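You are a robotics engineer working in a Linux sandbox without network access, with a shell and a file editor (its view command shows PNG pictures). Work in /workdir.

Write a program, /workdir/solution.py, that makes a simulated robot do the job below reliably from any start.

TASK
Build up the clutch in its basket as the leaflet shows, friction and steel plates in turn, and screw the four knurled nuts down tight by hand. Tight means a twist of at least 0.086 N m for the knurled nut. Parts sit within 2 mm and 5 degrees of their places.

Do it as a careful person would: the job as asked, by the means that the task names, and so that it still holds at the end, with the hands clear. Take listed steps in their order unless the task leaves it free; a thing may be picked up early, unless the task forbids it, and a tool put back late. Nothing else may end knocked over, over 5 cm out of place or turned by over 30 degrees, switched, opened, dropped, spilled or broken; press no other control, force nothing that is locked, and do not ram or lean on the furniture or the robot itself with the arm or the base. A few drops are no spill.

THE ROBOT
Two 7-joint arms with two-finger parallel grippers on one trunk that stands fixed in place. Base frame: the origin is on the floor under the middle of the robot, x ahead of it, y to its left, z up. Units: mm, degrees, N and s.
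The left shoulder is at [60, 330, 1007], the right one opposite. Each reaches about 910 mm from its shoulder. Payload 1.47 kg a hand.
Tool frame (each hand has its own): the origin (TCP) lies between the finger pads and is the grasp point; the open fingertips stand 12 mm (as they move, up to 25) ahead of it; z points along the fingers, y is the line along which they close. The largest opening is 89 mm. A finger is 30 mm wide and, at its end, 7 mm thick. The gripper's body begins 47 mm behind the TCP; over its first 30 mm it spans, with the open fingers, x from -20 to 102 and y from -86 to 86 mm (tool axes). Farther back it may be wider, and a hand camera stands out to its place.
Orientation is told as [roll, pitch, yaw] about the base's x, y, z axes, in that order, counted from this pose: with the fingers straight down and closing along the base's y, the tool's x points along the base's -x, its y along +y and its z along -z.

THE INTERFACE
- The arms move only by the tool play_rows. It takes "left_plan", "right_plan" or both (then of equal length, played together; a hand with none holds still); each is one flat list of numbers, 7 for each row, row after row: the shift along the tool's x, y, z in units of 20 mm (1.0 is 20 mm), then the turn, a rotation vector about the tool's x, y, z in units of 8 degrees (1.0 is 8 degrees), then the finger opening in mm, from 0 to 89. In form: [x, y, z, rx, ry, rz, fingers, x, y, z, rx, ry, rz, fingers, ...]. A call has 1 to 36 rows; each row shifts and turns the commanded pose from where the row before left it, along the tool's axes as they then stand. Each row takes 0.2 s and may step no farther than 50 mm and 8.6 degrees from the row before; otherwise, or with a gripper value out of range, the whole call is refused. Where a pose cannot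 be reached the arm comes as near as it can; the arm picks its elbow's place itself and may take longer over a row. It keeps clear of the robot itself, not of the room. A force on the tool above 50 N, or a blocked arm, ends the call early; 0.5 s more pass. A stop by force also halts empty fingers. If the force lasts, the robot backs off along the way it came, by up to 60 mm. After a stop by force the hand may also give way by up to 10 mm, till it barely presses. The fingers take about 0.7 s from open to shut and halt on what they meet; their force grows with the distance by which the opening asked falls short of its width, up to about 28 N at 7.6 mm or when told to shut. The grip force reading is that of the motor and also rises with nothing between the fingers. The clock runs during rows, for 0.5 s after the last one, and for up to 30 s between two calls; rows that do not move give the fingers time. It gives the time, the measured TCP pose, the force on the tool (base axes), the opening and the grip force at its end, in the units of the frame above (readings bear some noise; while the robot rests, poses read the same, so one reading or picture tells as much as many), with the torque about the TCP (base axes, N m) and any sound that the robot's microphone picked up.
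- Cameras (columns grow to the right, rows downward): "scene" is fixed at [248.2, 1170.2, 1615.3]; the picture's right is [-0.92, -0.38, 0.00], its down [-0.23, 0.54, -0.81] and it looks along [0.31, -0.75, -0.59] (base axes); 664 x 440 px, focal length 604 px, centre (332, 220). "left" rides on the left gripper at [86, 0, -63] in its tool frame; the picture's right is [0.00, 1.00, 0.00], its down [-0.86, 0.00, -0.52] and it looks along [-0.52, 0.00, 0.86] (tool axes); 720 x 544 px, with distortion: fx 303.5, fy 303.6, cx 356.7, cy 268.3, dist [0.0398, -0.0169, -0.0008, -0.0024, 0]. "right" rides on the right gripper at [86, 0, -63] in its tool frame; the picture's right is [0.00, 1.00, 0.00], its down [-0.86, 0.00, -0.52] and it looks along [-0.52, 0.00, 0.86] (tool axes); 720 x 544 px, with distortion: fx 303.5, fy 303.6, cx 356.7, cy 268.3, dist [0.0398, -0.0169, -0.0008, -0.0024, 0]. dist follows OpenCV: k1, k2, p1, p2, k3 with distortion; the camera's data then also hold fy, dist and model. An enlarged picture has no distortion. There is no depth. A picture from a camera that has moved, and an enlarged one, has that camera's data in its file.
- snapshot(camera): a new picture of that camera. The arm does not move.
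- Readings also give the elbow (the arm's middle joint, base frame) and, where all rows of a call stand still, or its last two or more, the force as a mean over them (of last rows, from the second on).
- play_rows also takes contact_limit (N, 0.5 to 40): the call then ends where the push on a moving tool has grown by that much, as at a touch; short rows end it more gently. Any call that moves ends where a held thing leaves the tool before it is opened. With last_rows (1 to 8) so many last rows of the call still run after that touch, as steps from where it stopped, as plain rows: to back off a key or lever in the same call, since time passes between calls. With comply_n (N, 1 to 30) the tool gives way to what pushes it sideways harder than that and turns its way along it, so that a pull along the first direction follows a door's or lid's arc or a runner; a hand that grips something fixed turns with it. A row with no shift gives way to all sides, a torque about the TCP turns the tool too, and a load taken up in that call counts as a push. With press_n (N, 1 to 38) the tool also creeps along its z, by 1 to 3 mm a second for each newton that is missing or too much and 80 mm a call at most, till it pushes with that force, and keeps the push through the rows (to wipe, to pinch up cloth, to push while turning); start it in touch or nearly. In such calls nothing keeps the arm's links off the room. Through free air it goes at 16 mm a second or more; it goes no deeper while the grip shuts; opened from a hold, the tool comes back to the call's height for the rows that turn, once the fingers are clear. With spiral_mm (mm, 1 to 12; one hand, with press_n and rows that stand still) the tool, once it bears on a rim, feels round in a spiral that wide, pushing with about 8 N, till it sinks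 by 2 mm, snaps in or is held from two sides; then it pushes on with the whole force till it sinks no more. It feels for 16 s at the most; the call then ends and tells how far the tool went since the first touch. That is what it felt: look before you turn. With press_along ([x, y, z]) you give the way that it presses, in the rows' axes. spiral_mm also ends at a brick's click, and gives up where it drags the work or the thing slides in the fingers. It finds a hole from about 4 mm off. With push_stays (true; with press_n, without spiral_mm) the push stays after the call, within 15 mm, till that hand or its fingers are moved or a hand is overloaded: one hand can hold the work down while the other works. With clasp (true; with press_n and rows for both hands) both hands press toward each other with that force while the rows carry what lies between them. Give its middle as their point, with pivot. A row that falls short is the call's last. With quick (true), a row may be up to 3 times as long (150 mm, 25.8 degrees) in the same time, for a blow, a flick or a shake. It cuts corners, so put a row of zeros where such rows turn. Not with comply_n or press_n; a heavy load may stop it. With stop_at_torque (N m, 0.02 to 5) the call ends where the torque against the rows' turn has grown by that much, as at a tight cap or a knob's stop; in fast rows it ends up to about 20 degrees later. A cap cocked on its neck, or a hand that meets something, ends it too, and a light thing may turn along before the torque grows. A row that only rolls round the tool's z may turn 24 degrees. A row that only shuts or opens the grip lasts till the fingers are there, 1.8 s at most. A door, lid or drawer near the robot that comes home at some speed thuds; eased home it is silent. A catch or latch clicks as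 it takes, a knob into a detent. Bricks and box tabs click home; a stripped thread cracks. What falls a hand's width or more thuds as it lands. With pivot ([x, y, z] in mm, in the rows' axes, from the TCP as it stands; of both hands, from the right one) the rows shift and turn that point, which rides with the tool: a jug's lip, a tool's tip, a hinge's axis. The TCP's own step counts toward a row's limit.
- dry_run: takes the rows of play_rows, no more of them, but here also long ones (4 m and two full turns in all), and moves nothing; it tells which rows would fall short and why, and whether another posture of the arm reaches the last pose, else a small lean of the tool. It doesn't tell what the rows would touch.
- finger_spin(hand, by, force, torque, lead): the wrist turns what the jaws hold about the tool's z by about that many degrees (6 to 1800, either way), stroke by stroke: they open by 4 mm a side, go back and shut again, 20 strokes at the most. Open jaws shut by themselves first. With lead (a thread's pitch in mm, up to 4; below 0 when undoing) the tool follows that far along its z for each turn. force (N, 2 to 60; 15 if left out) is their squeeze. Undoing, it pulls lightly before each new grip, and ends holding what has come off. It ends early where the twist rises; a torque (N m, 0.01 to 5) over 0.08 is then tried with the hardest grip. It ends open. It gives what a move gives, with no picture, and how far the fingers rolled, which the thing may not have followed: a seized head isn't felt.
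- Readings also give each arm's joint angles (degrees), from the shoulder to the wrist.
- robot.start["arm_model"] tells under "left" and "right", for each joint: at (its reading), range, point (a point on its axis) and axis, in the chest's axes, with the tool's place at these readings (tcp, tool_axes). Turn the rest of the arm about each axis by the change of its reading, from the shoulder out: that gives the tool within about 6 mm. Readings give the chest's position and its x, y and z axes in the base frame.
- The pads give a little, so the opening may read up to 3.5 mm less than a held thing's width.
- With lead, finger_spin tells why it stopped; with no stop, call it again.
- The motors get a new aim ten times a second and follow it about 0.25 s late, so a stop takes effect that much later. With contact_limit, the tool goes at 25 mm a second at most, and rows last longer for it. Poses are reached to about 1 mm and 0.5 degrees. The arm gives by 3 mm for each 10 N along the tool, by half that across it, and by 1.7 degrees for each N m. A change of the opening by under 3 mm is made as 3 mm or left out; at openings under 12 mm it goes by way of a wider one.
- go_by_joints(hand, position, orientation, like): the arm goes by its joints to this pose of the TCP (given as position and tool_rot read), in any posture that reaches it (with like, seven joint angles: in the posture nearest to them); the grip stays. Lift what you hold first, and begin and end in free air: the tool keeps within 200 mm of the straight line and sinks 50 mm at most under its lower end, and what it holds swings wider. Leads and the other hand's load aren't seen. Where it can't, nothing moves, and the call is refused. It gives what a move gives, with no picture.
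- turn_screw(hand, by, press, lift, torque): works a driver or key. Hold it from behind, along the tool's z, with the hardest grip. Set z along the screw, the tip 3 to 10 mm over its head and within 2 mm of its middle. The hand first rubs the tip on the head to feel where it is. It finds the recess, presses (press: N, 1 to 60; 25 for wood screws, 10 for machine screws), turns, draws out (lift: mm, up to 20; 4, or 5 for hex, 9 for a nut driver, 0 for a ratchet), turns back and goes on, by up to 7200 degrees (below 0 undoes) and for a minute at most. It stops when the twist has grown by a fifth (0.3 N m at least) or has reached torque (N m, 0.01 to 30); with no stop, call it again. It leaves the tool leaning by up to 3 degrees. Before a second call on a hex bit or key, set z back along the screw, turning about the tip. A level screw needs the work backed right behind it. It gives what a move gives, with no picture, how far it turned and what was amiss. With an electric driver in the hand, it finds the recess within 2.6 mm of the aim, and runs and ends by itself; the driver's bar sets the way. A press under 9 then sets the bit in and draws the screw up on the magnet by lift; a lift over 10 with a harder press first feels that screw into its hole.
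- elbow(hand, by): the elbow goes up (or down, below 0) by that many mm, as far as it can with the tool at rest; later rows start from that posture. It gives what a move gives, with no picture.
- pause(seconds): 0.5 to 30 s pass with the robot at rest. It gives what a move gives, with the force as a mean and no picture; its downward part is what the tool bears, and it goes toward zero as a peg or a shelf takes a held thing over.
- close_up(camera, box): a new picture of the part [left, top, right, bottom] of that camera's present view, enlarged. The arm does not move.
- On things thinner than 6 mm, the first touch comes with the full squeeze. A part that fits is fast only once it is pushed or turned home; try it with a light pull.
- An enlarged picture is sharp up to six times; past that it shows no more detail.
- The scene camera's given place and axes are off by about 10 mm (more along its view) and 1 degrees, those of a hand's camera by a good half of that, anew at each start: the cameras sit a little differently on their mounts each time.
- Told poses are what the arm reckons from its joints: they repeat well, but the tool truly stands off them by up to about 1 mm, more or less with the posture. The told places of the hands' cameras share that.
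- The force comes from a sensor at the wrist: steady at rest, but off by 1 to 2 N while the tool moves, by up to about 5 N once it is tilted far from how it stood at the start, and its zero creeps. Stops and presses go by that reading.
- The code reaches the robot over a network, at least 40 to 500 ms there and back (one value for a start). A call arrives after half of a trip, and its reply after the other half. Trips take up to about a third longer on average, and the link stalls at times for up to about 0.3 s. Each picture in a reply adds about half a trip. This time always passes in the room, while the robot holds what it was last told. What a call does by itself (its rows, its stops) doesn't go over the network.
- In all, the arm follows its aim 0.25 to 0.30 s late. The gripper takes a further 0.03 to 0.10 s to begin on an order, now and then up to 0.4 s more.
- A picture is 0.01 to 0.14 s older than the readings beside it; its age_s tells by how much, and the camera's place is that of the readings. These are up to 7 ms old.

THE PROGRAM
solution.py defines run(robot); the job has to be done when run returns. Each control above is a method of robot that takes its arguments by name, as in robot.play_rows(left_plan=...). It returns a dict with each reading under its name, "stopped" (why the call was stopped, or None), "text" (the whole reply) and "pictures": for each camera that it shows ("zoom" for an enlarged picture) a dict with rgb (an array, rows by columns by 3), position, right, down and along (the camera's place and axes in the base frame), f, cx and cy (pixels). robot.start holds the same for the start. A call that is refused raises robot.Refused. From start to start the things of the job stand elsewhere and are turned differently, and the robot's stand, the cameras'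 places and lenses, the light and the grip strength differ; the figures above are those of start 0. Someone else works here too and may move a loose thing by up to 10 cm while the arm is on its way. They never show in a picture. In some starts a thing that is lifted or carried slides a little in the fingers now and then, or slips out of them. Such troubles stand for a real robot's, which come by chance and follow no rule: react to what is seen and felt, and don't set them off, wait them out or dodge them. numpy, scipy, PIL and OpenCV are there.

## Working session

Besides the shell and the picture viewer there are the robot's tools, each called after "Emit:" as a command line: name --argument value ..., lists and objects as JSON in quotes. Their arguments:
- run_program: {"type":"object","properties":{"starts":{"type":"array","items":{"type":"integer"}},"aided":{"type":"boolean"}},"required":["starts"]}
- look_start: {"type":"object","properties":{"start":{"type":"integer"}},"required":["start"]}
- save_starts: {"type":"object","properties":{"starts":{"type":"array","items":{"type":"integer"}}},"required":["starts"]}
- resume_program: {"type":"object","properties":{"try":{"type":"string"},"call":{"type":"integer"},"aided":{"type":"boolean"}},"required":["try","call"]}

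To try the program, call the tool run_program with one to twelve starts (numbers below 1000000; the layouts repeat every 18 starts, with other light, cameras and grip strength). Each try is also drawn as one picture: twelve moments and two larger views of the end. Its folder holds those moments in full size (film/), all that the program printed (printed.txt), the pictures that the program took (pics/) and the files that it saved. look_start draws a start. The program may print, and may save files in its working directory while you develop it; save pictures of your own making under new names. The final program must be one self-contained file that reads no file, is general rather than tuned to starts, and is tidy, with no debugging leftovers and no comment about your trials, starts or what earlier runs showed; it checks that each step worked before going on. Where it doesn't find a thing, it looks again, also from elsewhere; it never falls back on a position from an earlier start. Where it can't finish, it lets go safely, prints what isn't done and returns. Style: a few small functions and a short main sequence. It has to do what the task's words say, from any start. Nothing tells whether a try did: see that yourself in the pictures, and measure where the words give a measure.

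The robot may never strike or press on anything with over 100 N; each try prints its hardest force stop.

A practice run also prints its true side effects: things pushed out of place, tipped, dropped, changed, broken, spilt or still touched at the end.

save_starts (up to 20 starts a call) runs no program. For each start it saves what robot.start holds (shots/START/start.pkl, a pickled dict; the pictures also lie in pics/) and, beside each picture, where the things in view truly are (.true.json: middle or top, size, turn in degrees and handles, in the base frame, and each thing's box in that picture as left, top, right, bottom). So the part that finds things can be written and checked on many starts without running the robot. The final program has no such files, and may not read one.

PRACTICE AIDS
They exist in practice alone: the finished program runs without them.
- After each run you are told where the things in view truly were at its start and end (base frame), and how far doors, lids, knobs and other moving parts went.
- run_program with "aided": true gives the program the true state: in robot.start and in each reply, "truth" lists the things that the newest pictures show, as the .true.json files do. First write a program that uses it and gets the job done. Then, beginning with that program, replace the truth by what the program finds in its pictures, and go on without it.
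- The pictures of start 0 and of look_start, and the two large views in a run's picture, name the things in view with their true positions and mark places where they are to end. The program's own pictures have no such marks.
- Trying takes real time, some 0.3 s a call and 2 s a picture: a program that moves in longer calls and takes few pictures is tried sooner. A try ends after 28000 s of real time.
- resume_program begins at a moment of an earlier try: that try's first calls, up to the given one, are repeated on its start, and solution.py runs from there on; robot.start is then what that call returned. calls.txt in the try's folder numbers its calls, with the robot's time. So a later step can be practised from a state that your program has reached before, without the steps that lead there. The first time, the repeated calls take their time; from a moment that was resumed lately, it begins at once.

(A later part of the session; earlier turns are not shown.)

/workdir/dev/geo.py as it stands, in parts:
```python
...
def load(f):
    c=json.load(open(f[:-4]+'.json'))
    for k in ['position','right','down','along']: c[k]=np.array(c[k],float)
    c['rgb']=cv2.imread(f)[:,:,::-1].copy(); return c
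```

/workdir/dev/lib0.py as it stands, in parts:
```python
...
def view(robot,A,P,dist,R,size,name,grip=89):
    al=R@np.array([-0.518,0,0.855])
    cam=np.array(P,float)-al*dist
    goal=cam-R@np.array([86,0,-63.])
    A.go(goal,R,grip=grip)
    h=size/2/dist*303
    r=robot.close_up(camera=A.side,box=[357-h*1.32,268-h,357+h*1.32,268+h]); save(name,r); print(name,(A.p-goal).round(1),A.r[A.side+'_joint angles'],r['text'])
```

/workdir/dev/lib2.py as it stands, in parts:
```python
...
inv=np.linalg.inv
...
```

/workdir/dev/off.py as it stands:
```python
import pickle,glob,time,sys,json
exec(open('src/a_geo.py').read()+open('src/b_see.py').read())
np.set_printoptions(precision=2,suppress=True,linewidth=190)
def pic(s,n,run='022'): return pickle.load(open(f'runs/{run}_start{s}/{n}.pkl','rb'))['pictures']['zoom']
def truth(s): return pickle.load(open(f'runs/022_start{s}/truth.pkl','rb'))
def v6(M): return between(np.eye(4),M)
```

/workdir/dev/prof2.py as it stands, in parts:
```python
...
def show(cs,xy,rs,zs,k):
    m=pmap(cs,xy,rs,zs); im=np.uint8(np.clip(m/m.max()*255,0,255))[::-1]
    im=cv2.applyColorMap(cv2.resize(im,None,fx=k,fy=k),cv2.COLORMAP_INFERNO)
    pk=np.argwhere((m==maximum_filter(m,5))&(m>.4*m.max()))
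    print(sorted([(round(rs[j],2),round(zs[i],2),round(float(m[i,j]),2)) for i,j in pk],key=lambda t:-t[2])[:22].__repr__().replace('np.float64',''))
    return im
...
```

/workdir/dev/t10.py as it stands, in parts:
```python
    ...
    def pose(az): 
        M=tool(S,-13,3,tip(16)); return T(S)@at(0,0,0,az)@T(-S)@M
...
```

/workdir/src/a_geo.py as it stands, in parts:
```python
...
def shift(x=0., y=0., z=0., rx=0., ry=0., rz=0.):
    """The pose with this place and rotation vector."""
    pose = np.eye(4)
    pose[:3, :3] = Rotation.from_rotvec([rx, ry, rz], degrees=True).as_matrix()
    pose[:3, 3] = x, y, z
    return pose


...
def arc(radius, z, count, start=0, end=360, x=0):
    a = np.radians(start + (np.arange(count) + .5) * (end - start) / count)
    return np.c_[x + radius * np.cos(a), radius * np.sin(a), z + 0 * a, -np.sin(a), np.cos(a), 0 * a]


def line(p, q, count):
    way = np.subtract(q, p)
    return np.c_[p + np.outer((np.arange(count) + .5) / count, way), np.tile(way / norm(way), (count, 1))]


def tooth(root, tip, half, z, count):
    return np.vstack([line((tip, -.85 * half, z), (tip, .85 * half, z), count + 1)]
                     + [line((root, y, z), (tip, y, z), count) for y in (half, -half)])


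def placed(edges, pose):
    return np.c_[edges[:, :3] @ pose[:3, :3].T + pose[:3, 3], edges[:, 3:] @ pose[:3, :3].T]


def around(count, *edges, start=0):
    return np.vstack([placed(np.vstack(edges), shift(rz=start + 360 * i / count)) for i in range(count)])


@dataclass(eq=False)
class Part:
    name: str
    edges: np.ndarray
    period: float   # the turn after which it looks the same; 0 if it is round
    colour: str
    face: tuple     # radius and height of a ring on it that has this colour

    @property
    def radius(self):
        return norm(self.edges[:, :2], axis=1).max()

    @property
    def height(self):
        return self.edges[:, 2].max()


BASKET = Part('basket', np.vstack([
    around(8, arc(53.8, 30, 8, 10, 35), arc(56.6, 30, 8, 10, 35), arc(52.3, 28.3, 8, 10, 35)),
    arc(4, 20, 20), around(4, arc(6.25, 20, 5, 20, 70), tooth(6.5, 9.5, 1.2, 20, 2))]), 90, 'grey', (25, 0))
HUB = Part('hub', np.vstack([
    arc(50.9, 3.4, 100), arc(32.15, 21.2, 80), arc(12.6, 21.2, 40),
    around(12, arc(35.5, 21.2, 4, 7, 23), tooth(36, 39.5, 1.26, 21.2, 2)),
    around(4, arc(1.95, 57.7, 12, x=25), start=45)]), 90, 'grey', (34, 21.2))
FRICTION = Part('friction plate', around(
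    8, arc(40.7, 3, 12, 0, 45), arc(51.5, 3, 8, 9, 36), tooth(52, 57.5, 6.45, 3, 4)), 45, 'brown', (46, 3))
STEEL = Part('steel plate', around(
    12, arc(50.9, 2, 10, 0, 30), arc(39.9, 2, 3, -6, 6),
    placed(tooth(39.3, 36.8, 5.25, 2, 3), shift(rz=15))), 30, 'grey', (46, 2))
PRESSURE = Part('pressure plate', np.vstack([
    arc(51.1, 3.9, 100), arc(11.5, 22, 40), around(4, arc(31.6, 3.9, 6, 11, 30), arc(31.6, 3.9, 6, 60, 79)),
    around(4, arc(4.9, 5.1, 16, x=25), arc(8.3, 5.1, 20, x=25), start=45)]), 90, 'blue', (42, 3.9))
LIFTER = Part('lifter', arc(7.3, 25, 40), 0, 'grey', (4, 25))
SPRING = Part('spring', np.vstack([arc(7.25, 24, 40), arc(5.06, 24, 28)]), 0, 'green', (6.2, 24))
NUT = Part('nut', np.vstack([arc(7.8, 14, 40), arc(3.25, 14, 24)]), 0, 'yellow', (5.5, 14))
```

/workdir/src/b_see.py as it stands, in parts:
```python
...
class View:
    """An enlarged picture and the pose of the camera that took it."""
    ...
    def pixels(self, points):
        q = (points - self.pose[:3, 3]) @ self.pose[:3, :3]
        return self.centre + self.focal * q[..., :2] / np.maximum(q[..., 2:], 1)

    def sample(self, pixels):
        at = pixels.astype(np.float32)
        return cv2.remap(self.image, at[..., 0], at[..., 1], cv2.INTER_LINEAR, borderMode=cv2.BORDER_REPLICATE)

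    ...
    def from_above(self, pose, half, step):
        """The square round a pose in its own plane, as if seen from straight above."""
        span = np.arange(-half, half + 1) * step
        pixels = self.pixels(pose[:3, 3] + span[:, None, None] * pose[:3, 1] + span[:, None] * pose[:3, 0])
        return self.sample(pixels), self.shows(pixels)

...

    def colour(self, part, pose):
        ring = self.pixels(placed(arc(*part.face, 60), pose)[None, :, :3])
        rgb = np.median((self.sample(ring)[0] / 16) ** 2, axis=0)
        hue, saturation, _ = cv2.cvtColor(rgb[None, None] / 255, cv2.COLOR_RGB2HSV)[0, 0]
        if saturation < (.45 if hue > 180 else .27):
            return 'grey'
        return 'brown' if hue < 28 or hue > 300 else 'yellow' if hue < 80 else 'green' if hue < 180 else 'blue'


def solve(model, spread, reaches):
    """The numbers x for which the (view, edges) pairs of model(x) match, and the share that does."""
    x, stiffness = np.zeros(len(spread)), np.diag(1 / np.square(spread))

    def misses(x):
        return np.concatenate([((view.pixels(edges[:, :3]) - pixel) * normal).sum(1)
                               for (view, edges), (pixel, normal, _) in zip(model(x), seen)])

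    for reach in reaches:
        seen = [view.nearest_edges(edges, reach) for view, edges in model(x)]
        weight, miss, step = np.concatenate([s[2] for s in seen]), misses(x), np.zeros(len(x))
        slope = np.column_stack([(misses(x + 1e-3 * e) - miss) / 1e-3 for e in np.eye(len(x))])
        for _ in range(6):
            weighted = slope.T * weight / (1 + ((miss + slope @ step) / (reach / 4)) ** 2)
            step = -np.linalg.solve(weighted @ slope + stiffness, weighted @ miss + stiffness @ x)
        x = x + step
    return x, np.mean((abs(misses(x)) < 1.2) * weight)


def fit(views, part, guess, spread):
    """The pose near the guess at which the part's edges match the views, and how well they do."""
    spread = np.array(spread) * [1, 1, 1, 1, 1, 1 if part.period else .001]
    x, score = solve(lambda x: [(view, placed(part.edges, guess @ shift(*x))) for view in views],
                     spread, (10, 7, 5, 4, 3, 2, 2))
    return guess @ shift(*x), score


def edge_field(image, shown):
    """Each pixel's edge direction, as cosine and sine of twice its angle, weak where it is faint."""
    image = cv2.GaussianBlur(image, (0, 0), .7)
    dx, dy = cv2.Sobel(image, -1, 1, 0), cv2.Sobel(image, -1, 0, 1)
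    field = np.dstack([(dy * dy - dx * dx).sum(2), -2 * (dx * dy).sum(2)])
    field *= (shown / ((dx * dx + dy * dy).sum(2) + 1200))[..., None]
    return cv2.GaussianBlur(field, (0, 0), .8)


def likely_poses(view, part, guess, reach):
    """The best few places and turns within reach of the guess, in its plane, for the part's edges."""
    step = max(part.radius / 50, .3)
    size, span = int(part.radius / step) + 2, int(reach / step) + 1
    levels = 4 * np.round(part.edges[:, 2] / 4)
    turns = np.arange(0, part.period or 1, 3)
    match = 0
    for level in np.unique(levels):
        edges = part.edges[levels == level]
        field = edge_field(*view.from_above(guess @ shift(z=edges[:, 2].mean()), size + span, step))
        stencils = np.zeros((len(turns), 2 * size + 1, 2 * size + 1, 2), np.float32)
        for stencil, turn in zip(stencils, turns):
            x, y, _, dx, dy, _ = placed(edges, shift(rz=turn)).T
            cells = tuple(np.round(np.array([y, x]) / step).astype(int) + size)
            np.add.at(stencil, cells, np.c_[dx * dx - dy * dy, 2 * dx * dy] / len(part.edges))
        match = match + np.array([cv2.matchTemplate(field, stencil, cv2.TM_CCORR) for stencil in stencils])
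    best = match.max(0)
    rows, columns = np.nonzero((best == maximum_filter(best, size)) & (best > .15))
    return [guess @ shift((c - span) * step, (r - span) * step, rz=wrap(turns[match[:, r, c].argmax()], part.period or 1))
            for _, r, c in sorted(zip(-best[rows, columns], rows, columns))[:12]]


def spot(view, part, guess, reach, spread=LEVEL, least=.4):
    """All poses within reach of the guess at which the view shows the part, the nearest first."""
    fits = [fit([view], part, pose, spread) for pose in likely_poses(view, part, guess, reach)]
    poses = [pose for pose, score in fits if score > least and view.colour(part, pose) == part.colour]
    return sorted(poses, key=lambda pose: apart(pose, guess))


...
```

View /workdir/dev/show.png

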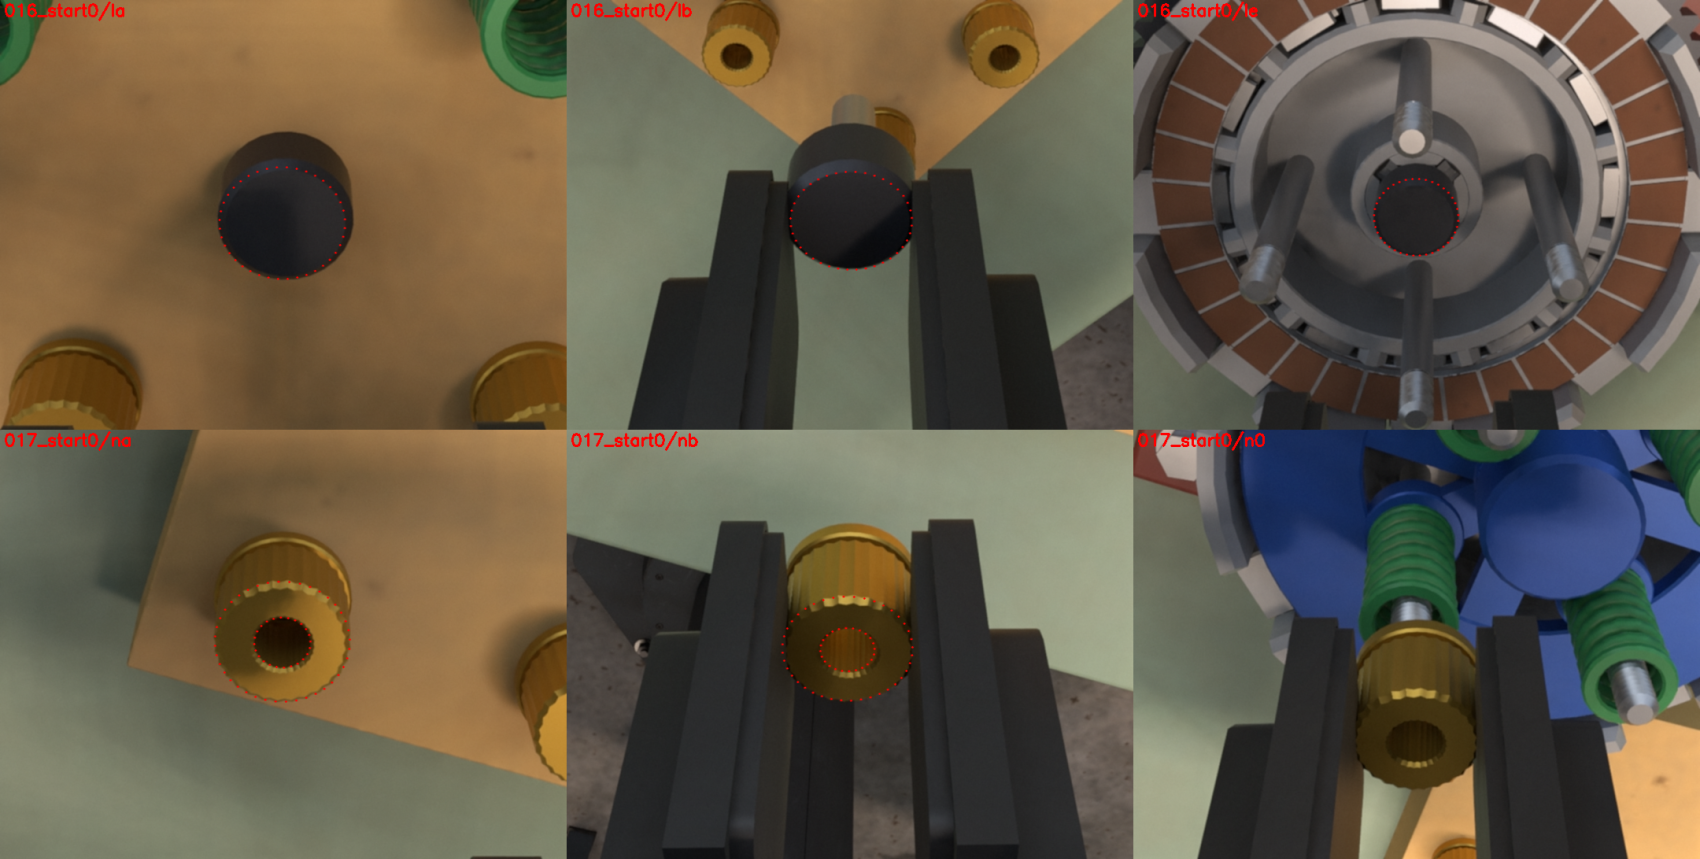

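```bash
cd /workdir; python3 - <<'EOF'
s=open('src/a_geo.py').read()
s=s[:s.index('@dataclass')]+'''@dataclass(eq=False)
class Part:
    name: str
    edges: np.ndarray
    period: float       # the turn after which it looks the same; 0 if it is round
    colour: tuple       # ranges of hue and saturation
    face: tuple         # radius and height of a ring on it that has this colour
    rest: float         # how high above the bench it is laid out
    width: float = 0    # where it is gripped

    @property
    def radius(self):
        return norm(self.edges[:, :2], axis=1).max()

    @property
    def middle(self):
        return np.r_[0, 0, self.edges[:, 2].mean(), 1]


GREY, DARK = (0, 360, 0, .3), (0, 360, 0, .42)
BROWN, BRASS, GREEN, BLUE = (3, 34, .17, .8), (28, 60, .4, 1), (65, 170, .13, 1), (195, 250, .3, 1)
RAILS, BOARD = 9, 18                  # the tops of the plates' racks and of the small parts' board
RIM, KNOB, STUD_TOP = 30, 43.5, 58    # heights in the clutch, from the basket's floor

BASKET = Part('basket', np.vstack([
    around(8, arc(54.1, RIM, 8, 11, 34), arc(56.9, RIM, 8, 11, 34), arc(52.6, 28, 8, 11, 34),
           *[line((52.8, y, z), (55.8, y, z), 4) for y, z in ((9, RIM), (-9, RIM), (7.5, 28), (-7.5, 28))]),
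    arc(3.15, 20.2, 20), around(4, arc(7, 20.2, 5, 20, 70), tooth(7.2, 9.5, .9, 20.2, 3))]), 90, GREY, (25, 0), 37)
HUB = Part('hub', np.vstack([
    arc(51, 3.3, 100), arc(32.05, 21.4, 80), arc(12.9, 21, 40),
    around(12, arc(35.6, 21.4, 4, 7, 23), tooth(36, 39.55, 1.25, 21.4, 2)),
    around(4, arc(1.9, STUD_TOP, 12, x=25.1), start=45)]), 90, GREY, (34, 21.4), 0, 56)
FRICTION = Part('friction plate', around(
    8, arc(40.6, 3, 12, 0, 45), arc(51.55, 3, 8, 9, 36), tooth(52, 57.55, 6.35, 3, 4)), 45, BROWN, (46, 3), RAILS, 15)
STEEL = Part('steel plate', around(
    12, arc(50.9, 2, 10, 0, 30), arc(40, 2, 3, -6, 6),
    placed(tooth(39.3, 36.9, 5.25, 2, 3), shift(rz=15))), 30, GREY, (46, 2), RAILS, 16)
PRESSURE = Part('pressure plate', np.vstack([
    arc(50.6, 4.4, 100), arc(11.5, 22, 40), around(4, arc(31.1, 4.4, 6, 11, 30), arc(31.1, 4.4, 6, 60, 79)),
    around(4, arc(4.7, 5, 16, x=25.1), arc(8.5, 5, 20, x=25.1), start=45)]), 90, BLUE, (42, 4.4), RAILS, 25)
# A round part is fitted with its x toward the camera, on which side its lower edges show.
LIFTER = Part('lifter', np.vstack([
    arc(8, 23.6, 40), arc(8, 16, 12, -55, 55), arc(2.7, 0, 6, -55, 55)]), 0, DARK, (4, 25), BOARD - 15.7, 16)
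SPRING = Part('spring', np.vstack([
    arc(7.22, 24, 40), arc(5, 24, 28), arc(7.22, 0, 14, -55, 55)]), 0, GREEN, (6.1, 24), BOARD, 14.5)
NUT = Part('nut', np.vstack([
    arc(7.85, 13.6, 40), arc(3.2, 14, 24), arc(8.45, .2, 14, -55, 55)]), 0, BRASS, (5.5, 14), BOARD, 16)
STUD = Part('stud', np.vstack([arc(1.9, 0, 16), arc(3, -1.1, 24)]), 0, (0, 360, 0, 1), (1, 0), 0)
'''
open('src/a_geo.py','w').write(s)
s=open('src/b_see.py').read()
a=s.index('    def colour'); b=s.index('def solve')
s=s[:a]+'''    def has_colour(self, part, pose):
        ring = self.pixels(placed(arc(*part.face, 60), pose)[None, :, :3])
        rgb = np.median((self.sample(ring)[0] / 16) ** 2, axis=0)
        hue, saturation, _ = cv2.cvtColor(rgb[None, None] / 255, cv2.COLOR_RGB2HSV)[0, 0]
        return part.colour[0] <= hue <= part.colour[1] and part.colour[2] <= saturation <= part.colour[3]

    def clutter(self, pose, half):
        """From above, at 1 mm a pixel: 0 where the bench is bare, 1 where something lies on it."""
        image, _ = self.from_above(pose, half, 1.)
        redness = np.log((image[..., 0] + 8) / (image[..., 1] + 8))
        return np.clip(abs(redness - np.median(redness)) / .04 - .75, 0, 1)

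    def facing(self, pose):
        """The pose turned about its z until its x points toward the camera."""
        x, y = (inv(pose) @ self.pose)[:2, 3]
        return pose @ shift(rz=np.degrees(np.arctan2(y, x)))


'''+s[b:]
a=s.index('def fit('); b=s.index('def edge_field')
s=s[:a]+'''def fit(view, part, guess, spread):
    """The pose near the guess at which the part's edges match the view, and how well they do."""
    if not part.period:
        guess, spread = view.facing(guess), (*spread[:5], .01)
    x, score = solve(lambda x: [(view, placed(part.edges, guess @ shift(*x)))], spread, (10, 7, 5, 4, 3, 2, 2))
    return guess @ shift(*x), score


'''+s[b:]
s=s.replace("fit([view], part, pose, spread)","fit(view, part, pose, spread)").replace("view.colour(part, pose) == part.colour","view.has_colour(part, pose)")
s=s.replace("""    for level in np.unique(levels):
        edges = part.edges[levels == level]
""","""    for level in np.unique(levels) if part.period else [levels.max()]:
        edges = part.edges[levels == level]
""").replace("[:12]]","[:16]]").replace("step = max(part.radius / 50, .3)","step = max(part.radius / 50, min(.3, reach / 40))")
open('src/b_see.py','w').write(s)
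EOF
cat > dev/o5.py <<'EOF'
exec(open('dev/off.py').read())
mounts=pickle.load(open('dev/mounts.pkl','rb'))
ims=[]
for n,side,part in (('cl1','left',FRICTION),('cr1','right',STEEL),('st','right',STEEL)):
    row=[]
    for s in range(12):
        v=View(pic(s,n),mounts[s,side]); z=749
        c=v.pose[:3,3]+v.pose[:3,2]*(z-v.pose[2,3])/v.pose[2,2]
        p=spot(v,part,shift(*c),60)[0]; row.append((v.clutter(shift(*p[:3,3]),75)*255).astype(np.uint8))
    ims.append(np.hstack(row))
cv2.imwrite('dev/show.png',np.vstack(ims))
EOF
python3 dev/o5.py
```

```text
(no output)
```

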